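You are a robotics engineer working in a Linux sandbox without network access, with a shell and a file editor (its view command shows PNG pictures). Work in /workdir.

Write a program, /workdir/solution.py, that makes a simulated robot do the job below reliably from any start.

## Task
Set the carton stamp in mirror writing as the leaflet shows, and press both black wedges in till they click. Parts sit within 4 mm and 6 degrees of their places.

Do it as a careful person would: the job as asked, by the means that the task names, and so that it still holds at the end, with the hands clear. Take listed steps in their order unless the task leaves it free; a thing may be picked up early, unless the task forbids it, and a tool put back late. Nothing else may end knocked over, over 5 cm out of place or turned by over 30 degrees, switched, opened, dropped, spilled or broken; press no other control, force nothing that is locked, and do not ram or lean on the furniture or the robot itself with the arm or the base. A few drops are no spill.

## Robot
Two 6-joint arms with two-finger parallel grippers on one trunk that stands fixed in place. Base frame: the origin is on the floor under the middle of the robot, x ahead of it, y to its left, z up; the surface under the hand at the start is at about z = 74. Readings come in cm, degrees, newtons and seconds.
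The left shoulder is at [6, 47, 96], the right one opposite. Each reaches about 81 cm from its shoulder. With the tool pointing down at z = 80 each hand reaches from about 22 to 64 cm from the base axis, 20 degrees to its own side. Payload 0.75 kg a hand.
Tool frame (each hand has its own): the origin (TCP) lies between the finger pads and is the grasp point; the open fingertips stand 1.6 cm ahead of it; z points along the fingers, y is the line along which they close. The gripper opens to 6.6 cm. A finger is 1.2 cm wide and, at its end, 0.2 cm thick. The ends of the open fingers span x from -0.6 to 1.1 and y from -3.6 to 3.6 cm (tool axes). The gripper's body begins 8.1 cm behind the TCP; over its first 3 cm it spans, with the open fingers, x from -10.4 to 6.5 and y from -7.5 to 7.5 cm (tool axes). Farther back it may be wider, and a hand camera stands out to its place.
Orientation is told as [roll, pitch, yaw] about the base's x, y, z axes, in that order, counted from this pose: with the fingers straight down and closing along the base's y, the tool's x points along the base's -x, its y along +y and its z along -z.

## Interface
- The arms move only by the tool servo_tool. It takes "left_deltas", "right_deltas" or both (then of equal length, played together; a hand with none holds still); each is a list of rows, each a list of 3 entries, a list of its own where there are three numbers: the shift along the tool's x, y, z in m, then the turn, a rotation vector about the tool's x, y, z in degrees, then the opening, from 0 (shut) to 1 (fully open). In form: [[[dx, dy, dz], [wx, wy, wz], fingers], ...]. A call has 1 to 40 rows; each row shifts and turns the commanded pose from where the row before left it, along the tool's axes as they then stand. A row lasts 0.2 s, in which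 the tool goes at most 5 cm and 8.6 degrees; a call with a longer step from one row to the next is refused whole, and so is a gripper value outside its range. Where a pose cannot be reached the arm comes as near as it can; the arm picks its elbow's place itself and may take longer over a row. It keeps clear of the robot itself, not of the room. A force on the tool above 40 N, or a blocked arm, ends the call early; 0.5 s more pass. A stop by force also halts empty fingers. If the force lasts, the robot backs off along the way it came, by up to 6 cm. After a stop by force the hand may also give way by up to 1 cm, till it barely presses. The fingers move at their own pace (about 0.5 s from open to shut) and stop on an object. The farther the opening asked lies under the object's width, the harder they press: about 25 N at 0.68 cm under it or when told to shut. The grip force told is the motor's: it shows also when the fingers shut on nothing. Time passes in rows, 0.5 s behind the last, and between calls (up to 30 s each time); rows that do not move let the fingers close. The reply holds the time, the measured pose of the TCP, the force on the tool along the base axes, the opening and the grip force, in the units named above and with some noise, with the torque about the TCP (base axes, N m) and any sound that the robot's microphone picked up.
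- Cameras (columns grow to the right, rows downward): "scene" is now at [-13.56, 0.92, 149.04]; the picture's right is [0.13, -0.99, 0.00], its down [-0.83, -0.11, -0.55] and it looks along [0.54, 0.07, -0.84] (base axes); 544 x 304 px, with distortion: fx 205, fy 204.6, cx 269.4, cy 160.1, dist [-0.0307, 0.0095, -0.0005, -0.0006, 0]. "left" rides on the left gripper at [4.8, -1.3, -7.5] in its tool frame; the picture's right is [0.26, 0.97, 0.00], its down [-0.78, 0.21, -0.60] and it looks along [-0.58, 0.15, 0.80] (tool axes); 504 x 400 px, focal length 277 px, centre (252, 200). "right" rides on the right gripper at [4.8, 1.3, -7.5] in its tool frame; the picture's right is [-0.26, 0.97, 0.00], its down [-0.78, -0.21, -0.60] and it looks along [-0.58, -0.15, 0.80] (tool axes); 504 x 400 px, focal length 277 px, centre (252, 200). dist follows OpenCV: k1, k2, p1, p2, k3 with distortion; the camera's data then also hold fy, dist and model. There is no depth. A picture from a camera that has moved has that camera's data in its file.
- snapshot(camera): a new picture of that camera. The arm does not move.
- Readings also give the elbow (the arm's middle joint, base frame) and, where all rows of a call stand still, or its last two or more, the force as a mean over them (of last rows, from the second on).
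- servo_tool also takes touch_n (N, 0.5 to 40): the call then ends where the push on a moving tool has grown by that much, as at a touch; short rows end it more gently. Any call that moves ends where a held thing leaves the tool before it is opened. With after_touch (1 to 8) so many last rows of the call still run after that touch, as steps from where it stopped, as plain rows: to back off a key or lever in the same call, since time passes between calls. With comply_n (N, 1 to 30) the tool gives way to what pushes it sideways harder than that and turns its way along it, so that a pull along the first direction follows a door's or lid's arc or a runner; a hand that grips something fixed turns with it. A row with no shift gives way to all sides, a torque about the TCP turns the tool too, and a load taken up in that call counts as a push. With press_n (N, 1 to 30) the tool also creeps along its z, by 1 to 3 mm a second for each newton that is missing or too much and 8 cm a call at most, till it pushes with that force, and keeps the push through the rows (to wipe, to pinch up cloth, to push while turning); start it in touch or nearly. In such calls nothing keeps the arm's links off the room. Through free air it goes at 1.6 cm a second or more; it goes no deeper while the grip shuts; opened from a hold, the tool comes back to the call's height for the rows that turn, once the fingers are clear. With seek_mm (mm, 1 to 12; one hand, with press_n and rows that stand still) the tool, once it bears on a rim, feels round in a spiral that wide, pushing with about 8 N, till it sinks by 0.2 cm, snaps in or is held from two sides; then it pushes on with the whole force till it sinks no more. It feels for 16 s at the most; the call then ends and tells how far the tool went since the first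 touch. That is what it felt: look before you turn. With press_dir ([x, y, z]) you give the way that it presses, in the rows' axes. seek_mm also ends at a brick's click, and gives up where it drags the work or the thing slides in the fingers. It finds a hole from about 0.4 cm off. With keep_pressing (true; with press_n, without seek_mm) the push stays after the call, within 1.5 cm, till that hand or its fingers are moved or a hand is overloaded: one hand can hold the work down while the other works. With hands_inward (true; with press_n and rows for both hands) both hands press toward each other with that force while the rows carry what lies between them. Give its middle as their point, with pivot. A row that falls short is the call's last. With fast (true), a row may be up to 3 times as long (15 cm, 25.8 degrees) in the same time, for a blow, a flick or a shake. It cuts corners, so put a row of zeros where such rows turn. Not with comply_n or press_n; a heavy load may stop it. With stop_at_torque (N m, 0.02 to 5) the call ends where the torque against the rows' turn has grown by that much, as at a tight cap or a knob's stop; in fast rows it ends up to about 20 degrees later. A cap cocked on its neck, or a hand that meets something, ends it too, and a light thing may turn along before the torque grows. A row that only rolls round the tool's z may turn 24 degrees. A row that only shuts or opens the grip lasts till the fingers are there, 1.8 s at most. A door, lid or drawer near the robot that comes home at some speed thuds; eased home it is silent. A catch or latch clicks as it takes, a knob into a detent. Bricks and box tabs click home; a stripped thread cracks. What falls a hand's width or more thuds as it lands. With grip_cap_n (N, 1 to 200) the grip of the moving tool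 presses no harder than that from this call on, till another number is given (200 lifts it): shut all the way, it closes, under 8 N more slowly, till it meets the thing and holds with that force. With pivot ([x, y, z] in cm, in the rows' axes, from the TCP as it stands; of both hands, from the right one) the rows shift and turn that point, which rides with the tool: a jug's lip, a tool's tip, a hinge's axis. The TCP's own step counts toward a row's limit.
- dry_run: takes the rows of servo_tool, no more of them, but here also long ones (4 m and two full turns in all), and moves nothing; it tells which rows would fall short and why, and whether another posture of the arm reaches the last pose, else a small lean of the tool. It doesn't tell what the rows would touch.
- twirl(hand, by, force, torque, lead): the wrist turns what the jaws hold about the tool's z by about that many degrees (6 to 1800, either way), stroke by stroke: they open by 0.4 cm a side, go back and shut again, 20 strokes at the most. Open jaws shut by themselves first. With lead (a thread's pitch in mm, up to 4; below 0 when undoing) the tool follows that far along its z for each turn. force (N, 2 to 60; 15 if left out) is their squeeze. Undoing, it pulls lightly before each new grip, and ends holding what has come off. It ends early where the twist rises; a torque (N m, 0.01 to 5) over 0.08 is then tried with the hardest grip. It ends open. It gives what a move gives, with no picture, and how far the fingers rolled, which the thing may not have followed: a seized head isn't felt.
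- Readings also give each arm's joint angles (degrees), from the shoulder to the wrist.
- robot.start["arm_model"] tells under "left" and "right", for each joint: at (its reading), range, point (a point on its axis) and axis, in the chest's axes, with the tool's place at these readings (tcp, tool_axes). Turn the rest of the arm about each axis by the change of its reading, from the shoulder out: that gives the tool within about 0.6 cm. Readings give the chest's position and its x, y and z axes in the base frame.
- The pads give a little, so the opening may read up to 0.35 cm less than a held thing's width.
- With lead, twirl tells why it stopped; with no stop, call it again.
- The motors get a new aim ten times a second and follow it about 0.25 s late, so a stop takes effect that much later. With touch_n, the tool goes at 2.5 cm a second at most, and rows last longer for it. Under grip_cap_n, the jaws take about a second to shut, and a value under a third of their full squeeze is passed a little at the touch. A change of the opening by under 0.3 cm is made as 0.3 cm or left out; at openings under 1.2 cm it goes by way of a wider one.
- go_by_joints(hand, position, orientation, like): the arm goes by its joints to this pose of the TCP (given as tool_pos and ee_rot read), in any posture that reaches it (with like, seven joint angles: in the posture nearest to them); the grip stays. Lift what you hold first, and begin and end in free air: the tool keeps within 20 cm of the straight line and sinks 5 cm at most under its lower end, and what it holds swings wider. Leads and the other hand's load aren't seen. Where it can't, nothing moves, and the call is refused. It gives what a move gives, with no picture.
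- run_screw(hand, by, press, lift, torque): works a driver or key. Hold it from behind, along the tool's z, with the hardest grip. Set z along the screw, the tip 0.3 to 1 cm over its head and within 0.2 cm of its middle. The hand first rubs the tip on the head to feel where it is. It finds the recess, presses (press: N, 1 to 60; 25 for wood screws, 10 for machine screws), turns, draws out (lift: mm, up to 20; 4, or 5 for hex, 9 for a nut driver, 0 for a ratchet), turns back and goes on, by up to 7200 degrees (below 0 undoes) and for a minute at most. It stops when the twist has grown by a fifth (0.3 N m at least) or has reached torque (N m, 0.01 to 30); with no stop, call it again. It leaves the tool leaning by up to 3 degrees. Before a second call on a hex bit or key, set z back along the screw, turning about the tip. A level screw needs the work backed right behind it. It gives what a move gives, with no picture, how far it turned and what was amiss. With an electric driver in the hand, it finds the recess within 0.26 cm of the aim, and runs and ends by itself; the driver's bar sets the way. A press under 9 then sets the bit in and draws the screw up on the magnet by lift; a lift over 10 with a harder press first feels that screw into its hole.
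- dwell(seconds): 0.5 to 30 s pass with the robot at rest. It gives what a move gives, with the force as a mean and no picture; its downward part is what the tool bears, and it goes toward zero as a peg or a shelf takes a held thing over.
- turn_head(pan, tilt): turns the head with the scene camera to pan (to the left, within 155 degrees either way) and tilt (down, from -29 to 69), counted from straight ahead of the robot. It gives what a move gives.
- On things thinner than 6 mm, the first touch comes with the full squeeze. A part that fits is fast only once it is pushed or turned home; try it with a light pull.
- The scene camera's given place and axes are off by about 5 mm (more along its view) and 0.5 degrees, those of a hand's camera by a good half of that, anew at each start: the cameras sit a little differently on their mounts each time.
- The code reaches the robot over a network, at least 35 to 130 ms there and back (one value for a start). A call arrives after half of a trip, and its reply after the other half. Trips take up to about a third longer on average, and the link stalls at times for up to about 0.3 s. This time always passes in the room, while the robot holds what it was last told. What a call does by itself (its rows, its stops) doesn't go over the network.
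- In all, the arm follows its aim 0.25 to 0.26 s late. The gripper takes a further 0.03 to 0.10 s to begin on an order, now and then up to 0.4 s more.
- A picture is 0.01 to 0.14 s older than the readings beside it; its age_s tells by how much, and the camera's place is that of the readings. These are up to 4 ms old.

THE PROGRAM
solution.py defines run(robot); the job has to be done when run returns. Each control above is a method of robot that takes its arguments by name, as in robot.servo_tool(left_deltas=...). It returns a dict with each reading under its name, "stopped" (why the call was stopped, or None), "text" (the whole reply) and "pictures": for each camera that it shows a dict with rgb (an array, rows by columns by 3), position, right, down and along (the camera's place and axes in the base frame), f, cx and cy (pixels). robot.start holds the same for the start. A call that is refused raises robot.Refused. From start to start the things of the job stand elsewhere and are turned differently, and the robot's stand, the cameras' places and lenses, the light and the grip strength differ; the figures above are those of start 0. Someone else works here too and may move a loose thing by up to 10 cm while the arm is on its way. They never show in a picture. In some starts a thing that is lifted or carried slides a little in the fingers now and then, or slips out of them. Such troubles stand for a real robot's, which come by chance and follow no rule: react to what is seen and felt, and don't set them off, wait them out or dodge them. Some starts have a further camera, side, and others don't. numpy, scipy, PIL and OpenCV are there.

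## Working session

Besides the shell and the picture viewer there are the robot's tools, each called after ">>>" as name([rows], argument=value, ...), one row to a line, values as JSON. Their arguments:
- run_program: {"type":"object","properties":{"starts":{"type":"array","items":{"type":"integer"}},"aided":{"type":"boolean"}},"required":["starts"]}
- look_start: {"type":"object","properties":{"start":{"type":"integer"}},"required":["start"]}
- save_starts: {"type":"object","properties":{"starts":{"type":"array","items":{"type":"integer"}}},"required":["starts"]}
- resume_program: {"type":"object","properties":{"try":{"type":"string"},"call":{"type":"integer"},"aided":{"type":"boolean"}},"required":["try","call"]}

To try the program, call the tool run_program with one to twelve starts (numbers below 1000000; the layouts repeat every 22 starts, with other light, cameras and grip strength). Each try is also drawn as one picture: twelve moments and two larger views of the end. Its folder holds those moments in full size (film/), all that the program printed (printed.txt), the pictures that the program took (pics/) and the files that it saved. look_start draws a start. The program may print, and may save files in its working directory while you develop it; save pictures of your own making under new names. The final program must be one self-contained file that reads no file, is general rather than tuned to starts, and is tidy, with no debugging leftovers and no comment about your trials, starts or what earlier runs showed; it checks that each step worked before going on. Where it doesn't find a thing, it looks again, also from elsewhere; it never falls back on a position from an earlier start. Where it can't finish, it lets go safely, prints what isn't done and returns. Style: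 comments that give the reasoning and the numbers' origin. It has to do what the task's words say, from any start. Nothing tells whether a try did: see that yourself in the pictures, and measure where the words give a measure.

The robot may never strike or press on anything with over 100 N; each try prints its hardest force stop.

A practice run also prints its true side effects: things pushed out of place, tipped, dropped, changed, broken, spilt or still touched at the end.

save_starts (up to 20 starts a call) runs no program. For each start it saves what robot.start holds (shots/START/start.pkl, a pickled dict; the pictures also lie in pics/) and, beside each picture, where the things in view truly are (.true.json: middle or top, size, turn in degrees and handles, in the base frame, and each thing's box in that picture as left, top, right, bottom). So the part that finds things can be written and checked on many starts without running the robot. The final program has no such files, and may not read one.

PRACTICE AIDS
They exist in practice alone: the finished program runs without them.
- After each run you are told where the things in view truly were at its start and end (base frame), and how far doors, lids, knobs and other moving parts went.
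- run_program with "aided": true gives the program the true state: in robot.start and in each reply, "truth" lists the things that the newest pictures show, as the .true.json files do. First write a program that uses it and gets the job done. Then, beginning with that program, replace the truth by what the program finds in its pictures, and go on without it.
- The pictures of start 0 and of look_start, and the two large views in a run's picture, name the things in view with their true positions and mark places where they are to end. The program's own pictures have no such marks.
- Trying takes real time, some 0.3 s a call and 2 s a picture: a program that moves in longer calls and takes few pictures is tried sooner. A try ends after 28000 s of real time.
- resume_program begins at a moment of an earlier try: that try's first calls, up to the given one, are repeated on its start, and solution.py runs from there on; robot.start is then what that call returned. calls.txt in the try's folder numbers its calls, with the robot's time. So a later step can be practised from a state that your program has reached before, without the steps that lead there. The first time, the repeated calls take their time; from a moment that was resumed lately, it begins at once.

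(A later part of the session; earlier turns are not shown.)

```bash
cd /workdir && cat src/e_plan.py
```

```text
# ---------------------------------------------------------------------------------------------
# Planning. Poses of a hand are rated by how near they come to the joints' ends and to a height
# map of the table; a part that cannot go straight into the chase is set down and taken anew.
# Costs are scaled so that a regrasp counts as 1 and a good grip as less than 2.
# ---------------------------------------------------------------------------------------------
FULL_GAP = 6.6
ROOM = 2.0  # by how much the jaws are wider than the part that they come for
BEARING = 0.8  # aimed this much too low, the soft arm bears on a part with about 3 N

# The joints' ranges, less a margin for friction and error; the wrist's bend also keeps clear of
# zero, where its two rolls line up. Within SOFT of an end, a pose starts to cost.
JOINT_LOW = np.array([-120, -60, 21, -165, 10, -168])
JOINT_HIGH = np.array([120, 69.2, 160, 165, 121, 168])
SOFT = np.array([10, 7, 10, 40, 18, 25])
SPARE = np.array([40, 0.8, 8, 8, 4, 6])  # how much of the margin a correction may use up

# Corners of the gripper's rail, of the hand camera, of the housing opposite it and of the wrist,
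# within the bounds that the robot's description gives.
BODY = np.array([(x, y, -8.1) for x in (-3.5, 3.5) for y in (-7.5, -3.7, 0, 3.7, 7.5)]
                + [(x, y, z) for x, z in ((6.7, -7.8), (-10.5, -9.5), (-11.5, -11.6), (-7.5, -9))
                   for y in (-2.4, 0, 2.4)]
                + [(x, y, -20) for x in (-4, 4) for y in (-4, 4)])


def finger_points(gap):
    return np.array([corner for side in (-1, 1) for depth in (0, 0.6, 1.2, 2, 3, 4.5, 6)
                     for corner in finger_corners(gap, side, depth, 0.82 + 0.25 * depth,
                                                  -0.13 - 0.35 * depth, 0, 0.32 + 0.45 * depth)])


def leaning(azimuth, lean):
    """The tool leaning from straight down toward an azimuth, with its camera on the upper side."""
    return turn(Z, azimuth) @ turn(Y, -np.asarray(lean)) @ turn(Z, 180) @ FINGERS_DOWN


def touching(place, azimuth, lean, spin):
    """Poses in which the shut fingers rest on a place, with the lowest edge of their ends."""
    turned = leaning(azimuth, lean) @ turn(Z, spin)
    # That edge lies 0.3 to 0.5 cm off their middle.
    edge = turned[:, Z, :3] * [-0.4, -0.4, 0] / np.sin(np.radians(lean + 1))[:, None]
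    return shift(*place) @ turned @ shift(*-(FINGERTIP + edge).T)


def raised(pose, height):
    return shift(0, 0, height) @ pose


def strain(joints):
    room = np.nan_to_num(np.minimum(joints - JOINT_LOW, JOINT_HIGH - joints), nan=-1) / SOFT
    return np.where(room.min(-1) < 0, np.inf, np.sum(np.clip(1 - room, 0, 1)**2, -1))


class Heights:
    """How high things stand over each cell of the table, as it is and grown by 1 cm.

    The parts in without are left out; filled shows the chase as it will be in the end.
    """

    CELL, CORNER = 0.2, np.array([-10, -90])

    def __init__(self, world, without=(), filled=False):
        self.exact = np.full((550, 900), TABLE_TOP, np.float32)
        # The robot's platform, and the leaflet, 42 cm wide, that leans back by 24 degrees behind
        # the chase.
        self.draw(box((-10, -90, 0), (19.5, 90, 0)), 84)
        middle = 0 if world.chase is None else world.chase.place[Y]
        for x in np.arange(71.5, 86):
            self.draw(box((x, middle - 12.5, 0), (100, middle + 35, 0)),
                      TABLE_TOP + 2.2 * (x - 70.5))
        if world.chase is not None:
            pose = world.chase.pose
            self.draw(carry(pose, world.chase.shape.corners), pose[Z, 3] + CHASE_TOP)
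            for x in ROW_X:
                channel = box((x - 1.9, -ROW_END + 0.1, 0), (x + 1.9, ROW_END - 0.1, 0))
                self.draw(carry(pose, channel),
                          pose[Z, 3] + CHASE_FLOOR + filled * SHAPES["wedge"].size[Z])
        parts = [carry(part.pose, box(-part.shape.size / 2, part.shape.size / 2))
                 for part in world.rows[0] + world.rows[1] + world.loose if part not in without]
        for corners in sorted(parts, key=lambda corners: corners[:, Z].max()):
            self.draw(corners, corners[:, Z].max())
        self.grown = cv2.dilate(self.exact, cv2.getStructuringElement(cv2.MORPH_ELLIPSE, (11, 11)))

    def cells(self, points):
        return np.clip((points[..., :2] - self.CORNER) / self.CELL + 0.5, 0, [549, 899]).astype(int)

    def draw(self, corners, height):
        hull = cv2.convexHull(self.cells(corners)[:, ::-1].astype(np.int32))
        cv2.fillConvexPoly(self.exact, hull, float(height))

    def clearance(self, poses, points, grown=True):
        """The least height of the points, carried by each pose, over what lies under them."""
        points = carry(poses, points)
        cells = self.cells(points)
        under = (self.grown if grown else self.exact)[cells[..., X], cells[..., Y]]
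        return np.min(points[..., Z] - under, -1)


def rate(world, hand, tools, heights, gap):
    """A cost for each tool pose: inf where the arm cannot go, or where the hand would touch."""
    cost = np.full(tools.shape[:-2], np.inf)
    down = tools[..., Z, Z] < -0.4
    cost[down] = strain(world.joints(hand, tools[down]))
    good = np.isfinite(cost)
    body = heights.clearance(tools[good], BODY)
    fingers = heights.clearance(tools[good], finger_points(gap), grown=False)
    crowded = heights.clearance(tools[good], finger_points(gap)) < 0
    cost[good] += np.where((body < 0.4) | (fingers < 0.1), np.inf,
                           np.clip(2.5 - body, 0, 3)**2 / 2 + 3 * (body < 0.9) + 0.5 * crowded)
    return cost


def slant(tools):
    """A cost for a slanting view. The camera looks straight down at a lean of 35 degrees."""
    return np.degrees(np.arccos(np.clip(tools[:, Z, :3] @ [0.57, 0, -0.82], -1, 1))) / 80


def grasps(kind):
    """All grips of a part, as tool poses in the part's frame, and the width that each one spans.

    The jaws close along one of its axes, and come from any side in steps of 5 degrees. The
    fingertips go to its middle: that is level with the rim when a block stands in its channel.
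    On a wedge they stay a little higher, as they then have to stay over the rim.
    """
    axis, azimuth, lean = grid([X, Y, Z], [0, 180], np.arange(-180, 180, 5))
    closing = np.array([turn(Z, 90), turn(Z, 0), turn(X, 90)])[axis]
    height = (axis != Z) * (0.3 if kind == "wedge" else -0.1)
    return (shift(0, 0, height) @ closing @ leaning(azimuth, lean) @ shift(*-FINGERTIP),
            SHAPES[kind].size[axis])


def rate_grasps(world, hand, kind, poses, heights, wanted=True, room=ROOM):
    """Costs (pose, grasp) of taking a part from these poses, or of setting it down there."""
    tools, widths = grasps(kind)
    cost = np.full((len(poses), len(tools)), np.inf)
    for width in np.unique(widths):
        columns = np.flatnonzero((widths == width) & wanted)
        # The fingers have to come from above, with the jaws about level.
        rows, kept = np.nonzero((poses[:, Z, :3] @ tools[columns, :3, Z].T < -0.5)
                                & (np.abs(poses[:, Z, :3] @ tools[columns, :3, Y].T) < 0.6))
        placed = poses[rows] @ tools[columns[kept]]
        cost[rows, columns[kept]] = rate(world, hand, placed, heights, width + room) + slant(placed)
    return cost


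def loading_poses(world, kind, row):
    """Poses of a part standing in the free left end of its channel, and their costs.

    Tipping it toward the left shoulder lengthens the reach. That is harmless, as it turns in the
    plane of the channel and falls level when let go.
    """
    size = SHAPES[kind].size
    if kind == "wedge":
        # Its foot is narrow, so a wedge also goes in when it is canted a little across the row.
        places, tips, cants = [ROW_END - 1.2], [0, 2, 4], [0, 2, 4]
    else:
        # Each finger needs room beside the block: 0.9 cm at the wall, and 1.5 cm at the taller
        # block on its right. More room at the wall lets the push that follows begin lower.
        last = world.rows[row][-1] if world.rows[row] else None
        face = -ROW_END if last is None else world.left_face(last)
        places = [y for y in ROW_END - size[X] / 2 - np.array([2.7, 2.1, 1.5, 0.9])
                  if y - size[X] / 2 - face > 1.8] or [ROW_END - size[X] / 2 - 0.9]
        tips, cants = [0, 3, 6, 9, 12], [0]
    y, tip, cant, half = grid(places, tips, cants, [0, 180] if kind in EITHER_WAY_ROUND else [0])
    height = size[Z] / 2 + size[X] / 2 * np.sin(np.radians(tip))
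    height += 0.2 * (kind == "wedge")  # till it is pressed in, it rests on its catch
    return (shift(ROW_X[row], y, CHASE_FLOOR) @ turn(Y, -cant) @ shift(0, 0, height)
            @ turn(X, -tip) @ turn(Z, half - 90), tip / 12 + cant / 4 + (y - min(places)) / 4)


def rate_loading(world, kind, tools, heights):
    """Costs of tool poses over the chase, where the camera is to look down on the part.

    The jaws close along the row on a block. A wedge leaves them no room there, so they close
    across the row.
    """
    cost = np.full(tools.shape[:-2], np.inf)
    local = turn(Z, 90 * (kind == "wedge")) @ inverse(world.chase.pose) @ tools
    lean = np.degrees(np.arctan2(local[..., X, Z], -local[..., Z, Z]))
    good = (local[..., Y, Y] < -0.9) & (lean > 15) & (lean < 55)
    body = heights.clearance(tools[good], BODY)
    cost[good] = (2 * strain(world.joints("left", tools[good])) + np.abs(lean[good] - 32) / 15
                  + np.where(body < 0.9, np.inf, np.clip(2.5 - body, 0, 2)**2 / 2))
    return cost


def free_spots(heights, count):
    """Places on the table, and their costs, in the region that both hands reach well.

    The open fingers reach 3.6 cm from a part's middle, and nothing may be nearer than that.
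    """
    x, y = grid(np.arange(26, 50, 1.0), np.arange(-24, 45, 1.0))
    room = cv2.distanceTransform((heights.exact <= TABLE_TOP).astype(np.uint8), cv2.DIST_L2, 5)
    room = room[tuple(heights.cells(np.c_[x, y]).T)] * heights.CELL
    cost = np.clip(7 - room, 0, 7)**2 / 6 + np.hypot((x - 36) / 20, (y - 10) / 40)
    spots = []
    for k in np.argsort(cost):
        if room[k] > 3.6 and all(np.hypot(x[k] - a, y[k] - b) > 4 for a, b, _ in spots):
            spots.append((x[k], y[k], cost[k]))
    return np.array(spots[:count])


def table_poses(kind, heights):
    """Poses in which a part may be set down, and their costs."""
    spots, ways = free_spots(heights, 20), resting_ways(kind)
    spot, angle, face = grid(range(len(spots)), np.arange(0, 360, 15), range(len(ways)))
    return (shift(spots[spot, 0], spots[spot, 1], TABLE_TOP) @ turn(Z, angle) @ ways[face],
            spots[spot, 2] + 2.0 * (ways[face, Z, Z] < -0.5))


class Move:
    """A part's next move: the hand, its grip, and where the part is then to go."""

    def __init__(self, cost, part, hand, grip, square, width, room, goal):
        self.cost, self.part, self.hand, self.width, self.room = cost, part, hand, width, room
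        self.grip = grip  # the tool in the part's frame as the jaws close
        self.square = square  # and once they have squared the part
        self.goal = goal  # a pose on the table, or None for the chase

    def tool(self):
        return self.part.pose @ self.grip


def rate_taking(world, part, heights):
    """Costs (hand, manner, grasp) of taking a part from where it lies, and the manners.

    The first manner is square, at the middle and with the jaws wide. Between other things they
    may open less. At the end of the reach they may be turned or tipped a little, or grip nearer
    the corner that faces the shoulder. A manner is told as a change of the part's frame.
    """
    spin, tip, room, *nearer = grid([0, -10, 10, -20, 20, -30, 30], [0, 2.5, 8], [ROOM, 0.9],
                                    [0, 1], [0, 1], [0, 1])
    kept = (room == ROOM) | ((spin == 0) & (tip == 0))
    spin, tip, room, nearer = spin[kept], tip[kept], room[kept], np.array(nearer).T[kept]
    tools, half = grasps(part.kind)[0], part.shape.corners.max(0)
    closing, facing = np.abs(tools[:, :3, Y]).round(), shift(*-part.place) @ part.pose
    costs, manners = np.zeros((2, len(spin), len(tools))), []
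    for cost, hand in zip(costs, SIDE):
        toward = bearing(hand, part.place)
        corner = np.sign((shoulder(hand) - part.place) @ part.pose[:3, :3])
        manner = (shift(*(nearer * corner * np.minimum(0.55 * half, half - 0.6)).T)
                  @ inverse(facing) @ turn(Z, toward) @ turn(Y, -tip) @ turn(Z, spin - toward)
                  @ facing)
        for value in (ROOM, 0.9):
            poses = part.pose @ manner[room == value]
            cost[room == value] = rate_grasps(world, hand, part.kind, poses, heights, room=value)
        # Both fingertips have to close on their faces, at least 0.4 cm from the edges.
        grips = manner[:, None] @ tools
        tips, line = np.abs(carry(grips, FINGERTIP[None])[..., 0, :]), np.abs(grips[..., :3, Y])
        ends = tips + line * (closing @ half / np.sum(line * closing, -1))[..., None]
        cost[np.any(np.where(closing, tips > 0.15, ends > half - 0.4), -1)] = np.inf
        manners.append(manner)
    extra = np.abs(spin) / 7 + tip / 5 + 1.2 * nearer.sum(1) + 2 * (ROOM - room)
    return costs + extra[:, None], np.array(manners), room


def plan(world, part, row, straight_in, setbacks):
    """The first move of the cheapest chain of grips that ends with the part in its channel."""
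    heights = Heights(world, [part])
    tools, widths = grasps(part.kind)
    here, manners, room = rate_taking(world, part, heights)
    # Lest a grip that fails be tried for ever, repeated setbacks favour other hands and sides.
    liking = np.random.default_rng(setbacks).uniform(-1, 1, (2, 9))
    liking = 1 + liking @ tools[:, :3, :3].reshape(-1, 9).T / 2
    here += np.clip(setbacks - 1, 0, 3) * liking[:, None]
    # value is the cost that is still to come once a hand has the part in a certain grip.
    seats, seat_cost = loading_poses(world, part.kind, row)
    value = np.full((2, len(tools)), np.inf)
    seated = (world.chase.pose @ seats)[:, None] @ tools
    value[0] = np.min(rate_loading(world, part.kind, seated, heights) + seat_cost[:, None], 0)
    total, goals = np.full(here.shape, np.inf), None
    if straight_in:
        total[:, 0] = here[:, 0] + value
    poses, pose_cost = table_poses(part.kind, heights)
    for _ in range(4):
        if total.min() < (3.5 if goals is None else np.inf):
            break
        # Unless it goes straight in with ease, one more regrasp is weighed: the table poses that
        # suit the grips so far, and the grips that lead to those poses.
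        onward = pose_cost + np.min([rate_grasps(world, hand, part.kind, poses, heights,
                                                 np.isfinite(value[k])) + value[k]
                                     for k, hand in enumerate(SIDE)], (0, 2))
        best = np.flatnonzero(np.isfinite(onward))
        best = best[np.random.default_rng(0).permutation(len(best))[:700]]
        if len(best) == 0:
            break
        setting = np.array([rate_grasps(world, hand, part.kind, poses[best], heights)
                            + onward[best, None] for hand in SIDE]) + 1.0
        value = setting.min(1)
        if total.min() < (here + value[:, None]).min():
            break
        total, goals = here + value[:, None], poses[best][setting.argmin(1)]
    if not np.isfinite(total.min()):
        return None
    k, manner, grasp = np.unravel_index(np.argmin(total), total.shape)
    return Move(total.min(), part, list(SIDE)[k], manners[k, manner] @ tools[grasp], tools[grasp],
                widths[grasp], room[manner], None if goals is None else goals[k, grasp])


def pinch(world, part, hand, setbacks, near=None):
    """The best of many random grips of any slant, if need be on the very edge of a part.

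    If a tool pose is given as near, the grip stays close to it.
    """
    half, away = part.shape.corners.max(0), shoulder(hand) - part.place
    # At the end of the reach, only a grip from the shoulder's side on the near corner will do,
    # so half of the grips are drawn from that narrow range.
    swing, lean, spin, *share = np.random.default_rng(setbacks).uniform(
        [[-80, 0, -180, -0.5, -0.5, -0.5], [-20, 30, -180, 0, 0, 0]],
        [[80, 56, 180, 1, 1, 1], [20, 56, 180, 1, 1, 1]], (150000, 2, 6)).reshape(-1, 6).T
    axes = leaning(bearing(hand, part.place) + swing, lean) @ turn(Z, spin)
    line = np.abs(axes[:, :3, Y] @ part.pose[:3, :3])
    closing, askew = np.eye(3)[line.argmax(1)], np.degrees(np.arccos(line.max(1)))
    tips = np.transpose(share) * half * np.sign(away @ part.pose[:3, :3]) * (1 - closing)
    # The margin is how far from the edges of their faces the fingertips close.
    ends = np.abs(tips) + line * (closing @ half / line.max(1))[:, None]
    margin = np.min(np.where(closing, np.inf, half - ends), 1)
    tools = shift(*carry(part.pose, tips).T) @ axes @ shift(*-FINGERTIP)
    cost = askew / 7 + slant(tools) + 20 * (0.5 - margin).clip(0) + 2 * (0.9 - margin).clip(0)
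    good = (margin > 0.15) & (askew < 32)
    if near is not None:
        distance, angle = apart(near, tools)
        cost, good = cost + angle / 15, good & (distance < 3) & (angle < 25)
    heights, total = Heights(world, [part]), np.full((2, len(tools)), np.inf)
    for (k, room), axis in itertools.product(enumerate((1.6, 0.9)), (X, Y, Z)):
        chosen = good & (closing[:, axis] > 0)
        total[k, chosen] = (cost[chosen] + 2 * k
                            + rate(world, hand, tools[chosen], heights, 2 * half[axis] + room))
    if not np.isfinite(total.min()):
        return None
    k, best = np.unravel_index(np.argmin(total), total.shape)
    grip = inverse(part.pose) @ tools[best]
    normal = closing[best] * np.sign(grip[:3, Y])
    square = Rotation.align_vectors([normal], [grip[:3, Y]])[0].as_rotvec(degrees=True)
    return Move(total.min(), part, hand, grip, nudge(np.r_[0, 0, 0, square]) @ grip,
                closing[best] @ part.shape.size, (1.6, 0.9)[k], None)


def dragging(world, part, hand, setbacks):
    """How a fingertip on a level part's top can draw it nearer: its grip, and the way to go.

    The open hand is rolled and touches with its lower finger. That lifts the gripper's body over
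    the filled chase, so the hand reaches 1 to 2 cm farther than with any grip of both fingers.
    """
    heights, toward = Heights(world, [part]), bearing(hand, part.place)
    angle, length = grid(np.arange(-75, 76, 15), [2, 4])
    ways = -length[:, None] * turn(Z, toward + angle)[:, :3, X]
    free = heights.clearance(shift(*ways.T) @ part.pose, part.shape.edges[0]) > -0.3
    way = ways[np.argmax(free * length * np.cos(np.radians(angle)))]
    corners = carry(part.pose, box(-part.shape.size / 2, part.shape.size / 2))
    corner = corners[np.argmin(np.linalg.norm(corners - shoulder(hand), axis=1))]
    middle = np.r_[part.place[:2], corner[Z]]
    share, swing, lean, spin = grid(np.arange(-0.6, 0.7, 0.2), [-20, -10, 0, 10, 20],
                                    np.arange(20, 66, 2), np.arange(-175, 180, 10))
    tools = touching((middle + share[:, None] * (corner - middle)).T, toward + swing, lean, spin)
    tools = tools @ shift(0, np.sign(tools[:, Z, Y]) * FULL_GAP / 2, 0)
    # The nearer to that corner it touches, the sooner it slips off, or the part tips over. Yet
    # each setback favours another spot.
    cost = 12 * share + 3 * np.sin(7 * setbacks * share) + slant(tools)
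    for step in (0 * way, 0.05 * way - [0, 0, BEARING], way):
        cost += rate(world, hand, shift(*step) @ tools, heights, FULL_GAP)
    if free.any() and np.isfinite(cost.min()):
        return inverse(part.pose) @ tools[np.argmin(cost)], way
    return None, None


def cheapest(moves):
    return min(filter(None, moves), key=lambda move: move.cost, default=None)
```

```bash
cd /workdir && cat src/a_geom.py src/f_arm.py
```

```text
"""Sets the carton stamp in mirror writing and presses both wedges in.

The steps follow the leaflet: the far row, its wedge, the near row, its wedge. All things are
found in the hand cameras' pictures by fitting their known shapes, and the same fits correct the
arms' readings. A part that the left hand cannot put straight into the chase is first set down on
the table, turned, and taken anew.
"""
import itertools

import cv2
import numpy as np
from scipy.spatial import ConvexHull
from scipy.spatial.transform import Rotation

# ---------------------------------------------------------------------------------------------
# Geometry. Lengths are in cm, angles in degrees. A pose is a 4 x 4 matrix, and the helpers
# also take stacks of them, so that thousands of candidate poses can be tested at once.
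# ---------------------------------------------------------------------------------------------
X, Y, Z = 0, 1, 2


def shift(x, y, z):
    x, y, z = np.broadcast_arrays(x, y, z)
    pose = np.tile(np.eye(4), x.shape + (1, 1))
    pose[..., :3, 3] = np.stack([x, y, z], -1)
    return pose


def turn(axis, degrees):
    angle = np.radians(degrees)
    i, j = (axis + 1) % 3, (axis + 2) % 3
    pose = np.tile(np.eye(4), np.shape(angle) + (1, 1))
    pose[..., i, i] = pose[..., j, j] = np.cos(angle)
    pose[..., j, i] = np.sin(angle)
    pose[..., i, j] = -np.sin(angle)
    return pose


def inverse(pose):
    back = np.zeros_like(pose)
    back[..., :3, :3] = np.swapaxes(pose[..., :3, :3], -1, -2)
    back[..., :3, 3:] = -back[..., :3, :3] @ pose[..., :3, 3:]
    back[..., 3, 3] = 1
    return back


def carry(pose, points):
    """Points (n, 3) given in the frame of a pose, in the frame that the pose is given in."""
    return points @ np.swapaxes(pose[..., :3, :3], -1, -2) + pose[..., None, :3, 3]


def nudge(six):
    """The pose made of a shift and a rotation vector."""
    pose = shift(*six[:3])
    pose[:3, :3] = Rotation.from_rotvec(six[3:], degrees=True).as_matrix()
    return pose


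def between(start, end):
    """The shift and rotation vector, in the axes of start, that lead from start to end."""
    step = inverse(start) @ end
    return np.r_[step[:3, 3], Rotation.from_matrix(step[:3, :3]).as_rotvec(degrees=True)]


def heading(pose, axis=X):
    return np.degrees(np.arctan2(pose[..., Y, axis], pose[..., X, axis]))


def grid(*ranges):
    """Every combination of the values, as one flat array for each range."""
    return [values.ravel() for values in np.meshgrid(*ranges, indexing="ij")]


# ---------------------------------------------------------------------------------------------
# Kinematics. Link lengths and joint ranges are those of robot.start["arm_model"].
# ---------------------------------------------------------------------------------------------
SIDE = {"left": -1, "right": 1}
UPPER_ARM, FOREARM, HAND = 30.594, 30.0, 19.974
ELBOW_KINK = 11.31  # the elbow sits this far ahead of the upper arm's zero direction
FINGERS_DOWN = np.diag([-1.0, 1, -1, 1])  # the tool's axes at roll = pitch = yaw = 0


def shoulder(hand):
    return np.array([6.0, -47.0 * SIDE[hand], 96.0])


def bearing(hand, place):
    """The azimuth under which a place lies from a shoulder."""
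    away = place - shoulder(hand)
    return np.degrees(np.arctan2(away[..., Y], away[..., X]))


def nearer_hand(place):
    return "left" if place[Y] > 0 else "right"


def forward(hand, joints):
    """Tool pose for the six joint angles."""
    q, side = np.moveaxis(np.asarray(joints, float), -1, 0), SIDE[hand]
    return (shift(*shoulder(hand)) @ turn(Z, side * q[0]) @ turn(Y, q[1] + ELBOW_KINK)
            @ shift(0, 0, UPPER_ARM) @ turn(Y, q[2] - ELBOW_KINK) @ shift(0, 0, FOREARM)
            @ turn(Z, side * q[3]) @ turn(Y, q[4]) @ turn(Z, side * q[5]) @ shift(0, 0, HAND))


def backward(hand, tool):
    """Joint angles for a tool pose, elbow up and wrist bent forward; NaN if it is too far."""
    side = SIDE[hand]
    wrist = tool[..., :3, 3] - HAND * tool[..., :3, Z] - shoulder(hand)
    span, full = np.linalg.norm(wrist, axis=-1), UPPER_ARM + FOREARM - 1e-3
    span = np.where(span < full + 0.2, np.minimum(span, full), span)  # a reading may overshoot
    with np.errstate(invalid="ignore"):
        bend = np.arccos((span**2 - UPPER_ARM**2 - FOREARM**2) / (2 * UPPER_ARM * FOREARM))
        rise = np.arccos((span**2 + UPPER_ARM**2 - FOREARM**2) / (2 * UPPER_ARM * span))
        waist, upper, bend = np.degrees([np.arctan2(wrist[..., Y], wrist[..., X]),
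                                         np.arccos(wrist[..., Z] / span) - rise, bend])
        rest = inverse(turn(Z, waist) @ turn(Y, upper + bend)) @ tool
        roll, pitch, spin = np.degrees([np.arctan2(rest[..., Y, Z], rest[..., X, Z]),
                                        np.arccos(np.clip(rest[..., Z, Z], -1, 1)),
                                        np.arctan2(rest[..., Z, Y], -rest[..., Z, X])])
    return np.stack([side * waist, upper - ELBOW_KINK, bend + ELBOW_KINK,
                     side * roll, pitch, side * spin], -1)


def tool_reading(reply, hand):
    roll, pitch, yaw = reply[hand + "_ee_rot"]
    return (shift(*reply[hand + "_tool_pos"]) @ turn(Z, yaw) @ turn(Y, pitch) @ turn(X, roll)
            @ FINGERS_DOWN)
# ---------------------------------------------------------------------------------------------
# An arm. Its joints are soft and stick, so each one is aimed ahead of where it is to stop, and
# the aim is taken back once it is there, lest it creep on.
# ---------------------------------------------------------------------------------------------
PARKED = np.array([5.0, -15, 125, 0, 70, 0])  # before its own shoulder, 22 cm over the table
MOST_ROWS = 40  # in one call of servo_tool
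EMPTY_GAP = 0.9  # the thinnest part, the I, reads at least 1.05

# N m per radian of shoulder, elbow and wrist, measured as force against the aim's lead. The
# other joints bear no load in a press that leans straight away from the shoulder.
STIFFNESS = np.array([np.inf, 255, 400, np.inf, 168, np.inf])


class Upset(Exception):
    """A move did not go as planned; things have to be looked at anew."""


def play(joints):
    """Middle and half width of the band by which an aim may lead a joint without moving it.

    They are measured by driving each joint to and fro. The shoulder's grow with its load.
    """
    load = np.sin(np.radians(joints[..., 1:2] + ELBOW_KINK))
    return ([0, -0.58, -0.3, 0, 0, 0] + load * [0, -1.26, 0, 0, 0, 0],
            [0.14, 0.77, 0.42, 0.19, 0.23, 0.15] + load * [0, 0.65, 0, 0, 0, 0])


def apart(one, other):
    """The distance and the angle between two poses."""
    step = inverse(one) @ other
    cosine = (np.trace(step[..., :3, :3], axis1=-2, axis2=-1) - 1) / 2
    return np.linalg.norm(step[..., :3, 3], axis=-1), np.degrees(np.arccos(np.clip(cosine, -1, 1)))


class Arm:
    def __init__(self, robot, hand, world):
        self.robot, self.hand, self.world = robot, hand, world
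        picture = robot.start["pictures"][hand]
        self.told_mount = inverse(tool_reading(robot.start, hand)) @ camera_pose(picture)
        self.mount, self.mounts = self.told_mount, []
        self.table = table_colour(picture["rgb"])
        self.read(robot.start)
        self.aim = self.joints  # the joint angles of the commanded pose
        self.checks = np.zeros(6)  # by how many moves each of them has been confirmed
        self.opening = 1.0
        self.in_hand = None  # the held part's pose in the tool frame
        self.clicks = 0
        # For each pixel, how many pixels away the open fingers and the picture's border are.
        view = View(picture, self.mount, self.table)
        self.focal, self.centre = view.focal, view.centre
        free = np.pad(np.ones(np.array(view.colours.shape) - 2, np.uint8), 1)
        for hull in finger_hulls(FULL_GAP):
            view.fill(free, hull, 0, 2)
        self.free = cv2.distanceTransform(free, cv2.DIST_L2, 5)

    def read(self, reply):
        # The pose is read more finely than the joint angles.
        self.joints = backward(self.hand, tool_reading(reply, self.hand))
        self.gap = reply[self.hand + "_finger_gap"]

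    def tool(self):
        return self.world.tool(self.hand, self.joints)

    def send(self, aims, fast=False):
        """Plays a row for each aim, or several where one would be too long. Returns the reply."""
        aims = np.vstack([self.aim, aims])
        distance, angle = apart(forward(self.hand, aims[:-1]), forward(self.hand, aims[1:]))
        # A row may be 5 cm and 8.6 degrees long, or three times that if it is fast.
        counts = (np.maximum(distance / 4.7, angle / 8.2) / (3 if fast else 1)).astype(int) + 1
        aims = np.vstack([np.linspace(a, b, n + 1)[1:] for a, b, n in zip(aims, aims[1:], counts)])
        for first in range(0, len(aims), MOST_ROWS):
            chunk = np.vstack([self.aim, aims[first:first + MOST_ROWS]])
            poses = forward(self.hand, chunk)
            steps = [between(a, b) for a, b in zip(poses, poses[1:])]
            rows = [[(step[:3] / 100).tolist(), step[3:].tolist(), self.opening] for step in steps]
            try:
                reply = self.robot.servo_tool(**{self.hand + "_deltas": rows}, fast=fast)
            except self.robot.Refused as refusal:
                raise Upset(str(refusal)) from refusal
            self.read(reply)
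            self.aim = chunk[-1]
            self.clicks += any(word in str(reply.get("heard")) for word in ("click", "snap"))
            if reply["stopped"]:
                # A stop makes the measured pose the commanded one.
                self.aim, self.checks = self.joints, np.zeros(6)
                raise Upset(reply["stopped"])
        if self.in_hand is not None and self.gap < EMPTY_GAP:
            raise Upset("the part has slipped out")
        return reply

    def paced(self, path, pace):
        """Stops along a dense path of joint readings, at most pace cm apart, easing in and out."""
        distance, angle = apart(forward(self.hand, path[:-1]), forward(self.hand, path[1:]))
        # A row may turn 3 degrees for each cm of the pace, and 7 in any case.
        angle = np.maximum(angle, 0.8 * np.abs(np.diff(path, axis=0)).max(1))
        effort = np.r_[0, np.cumsum(np.maximum(distance / pace, angle / max(7, 3 * pace)) + 1e-9)]
        time = np.linspace(0, 1, int(np.ceil(1.25 * effort[-1])) + 1)[1:]
        done = np.interp(time, [0, 0.15, 0.85, 1], [0, 0.065, 0.935, 1]) * effort[-1]
        return np.stack([np.interp(done, effort, angles) for angles in path.T], 1)

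    def follow(self, stops, free=True, fast=False):
        """Goes through these joint readings, one in each row. free: nothing is touched."""
        sense, aims = np.zeros(6), []
        for before, after in zip(np.vstack([self.joints, stops]), stops):
            sense = np.clip(sense + (after - before) / 0.04, -1, 1)
            middle, half = play(after)
            aims.append(after + middle + half * sense)
        # The robot leaves errors of up to 0.5 degrees in its aims till a longer step makes it
        # solve them anew; a twitch of the last joint is such a step, and moves nothing else.
        sense[5] = 1 if sense[5] >= 0 else -1
        last = stops[-1] + middle + half * sense
        self.send(aims + [last - [0, 0, 0, 0, 0, 1.3 * sense[5]], last, stops[-1] + middle], fast)
        if free:
            # A miss shows that the commanded pose is not as reckoned. Up to 1.3 degrees it may
            # also be the robot's own scatter, so that much is averaged over the last four moves.
            moved = np.abs(sense) == 1
            self.checks = np.clip(self.checks + moved, 0, 4)
            miss, trust = moved * (self.joints - stops[-1]), 1 - 1 / np.maximum(self.checks, 1)
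            self.aim = self.aim + miss - trust * np.clip(miss, -1.3, 1.3)

    def glide(self, tools, pace=1.2, free=True):
        """Takes the tool through these poses in straight lines."""
        corners = [self.tool()] + list(tools)
        poses = np.array([a @ nudge(share * between(a, b)) for a, b in zip(corners, corners[1:])
                          for share in np.linspace(0.1, 1, 10)])
        path = self.world.joints(self.hand, poses)
        if not np.all((path > JOINT_LOW - SPARE) & (path < JOINT_HIGH + SPARE)):
            raise Upset("out of reach")
        self.follow(self.paced(np.vstack([self.joints, path]), pace), free)

    def rise(self, height):
        """Goes straight up or, where the joints do not allow that, raises the shoulder."""
        joints = self.world.joints(self.hand, raised(self.tool(), height))
        if not np.abs(joints - self.joints).max() < 25:
            joints = self.joints - [0, height, 0, 0, 0, 0]
        self.follow(self.paced(np.linspace(self.joints, joints, 10), 1.5))

    def trim(self, tool, tolerance):
        """Corrects the pose till it is within tolerance, or as near as three steps bring it."""
        for _ in range(3):
            distance, angle = apart(self.tool(), tool)
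            if distance > 0.9:  # twice what friction leaves
                raise Upset("something is in the way")
            if angle < 0.8 and np.all(np.abs(self.tool()[:3, 3] - tool[:3, 3]) < tolerance):
                break
            self.follow(self.world.joints(self.hand, tool)[None])

    def travel(self, joints, gap=None):
        """Goes to these readings by its joints, with the shoulder raised to clear all things."""
        if not np.all((joints > JOINT_LOW - SPARE) & (joints < JOINT_HIGH + SPARE)):
            raise Upset("out of reach")
        if gap is not None:
            self.opening = gap / FULL_GAP
        points = np.vstack([BODY, finger_points(FULL_GAP)])
        if self.in_hand is not None:
            points = np.vstack([points, carry(self.in_hand, self.world.held.shape.corners)])
        heights = Heights(self.world)
        # A part that is not known yet may stand anywhere.
        heights.grown = np.maximum(heights.grown, TABLE_TOP + 3.2)
        for lift in np.arange(0, 40, 1.5)[:, None] * [0, -1, 0, 0, 0, 0]:
            crossing = np.linspace(self.joints, joints, 60) + lift
            if heights.clearance(self.world.tool(self.hand, crossing), points).min() > 2:
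                break
        stops = self.paced(crossing, 6 if self.in_hand is None else 5)
        if lift.any():
            stops = np.vstack([self.paced(np.linspace(self.joints, crossing[0]), 2.5), stops,
                               self.paced(np.linspace(crossing[-1], joints), 2.5)])
        self.follow(stops, fast=True)

    def park(self):
        if np.abs(self.joints - PARKED).max() > 5:
            self.travel(PARKED, FULL_GAP)

    def grip(self, gap):
        self.opening = min(gap / FULL_GAP, 1.0)
        self.send([self.aim])

    def press(self, forces):
        """Presses straight down with the fingertips, harder and harder, till something clicks.

        The arm is six times as stiff toward its shoulder as downward, so a command straight down
        would push askew. Each joint is led by its share of the load instead. Friction takes up
        some of the lead, and what the force reading thus lacks is added.
        """
        tips = carry(forward(self.hand, self.joints + np.vstack([np.zeros(6), 0.01 * np.eye(6)])),
                     FINGERTIP[None])[:, 0]
        levers = (tips[1:] - tips[0]) / 100 / np.radians(0.01)
        give = np.degrees(levers[:, Z] / STIFFNESS)
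        rest, asked, felt, clicks = self.aim, 0, 0, self.clicks
        for force in forces:
            reply = self.send([self.aim - give * (force - asked + 0.5 * (asked - felt))] * 4)
            asked, felt = force, reply[self.hand + "_wrist_force"][Z]
            if self.clicks > clicks:
                break
        self.send(np.linspace(self.aim, rest, 4)[1:])

    def look(self):
        """Takes a picture into the world's model. Returns the parts that it shows."""
        world, held = self.world, self.world.held
        picture = self.robot.snapshot(camera=self.hand)["pictures"][self.hand]
        self.joints = backward(self.hand, camera_pose(picture) @ inverse(self.told_mount))
        # The camera sits a little off its told mount; the median of five fits tells how.
        if held is None and self.gap > FULL_GAP - 0.1 and len(self.mounts) < 5:
            mount, quality = true_mount(picture, self.told_mount, self.gap, self.table)
            if quality > 0.7:
                self.mounts.append(mount)
                self.mount = np.median(self.mounts, 0)
        world.arm_moved(self.hand, self.joints)
        tool = self.tool()
        if held is not None:
            held.pose = tool @ self.in_hand
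        view = View(picture, tool @ self.mount, self.table)
        for hull in finger_hulls(self.gap):
            view.fill(view.colours, carry(tool, hull), HIDDEN, 2)
        seen = world.take_in(view, self.hand, self.joints, self.mount)
        if held is not None:
            self.in_hand = inverse(self.tool()) @ held.pose
        return seen
```

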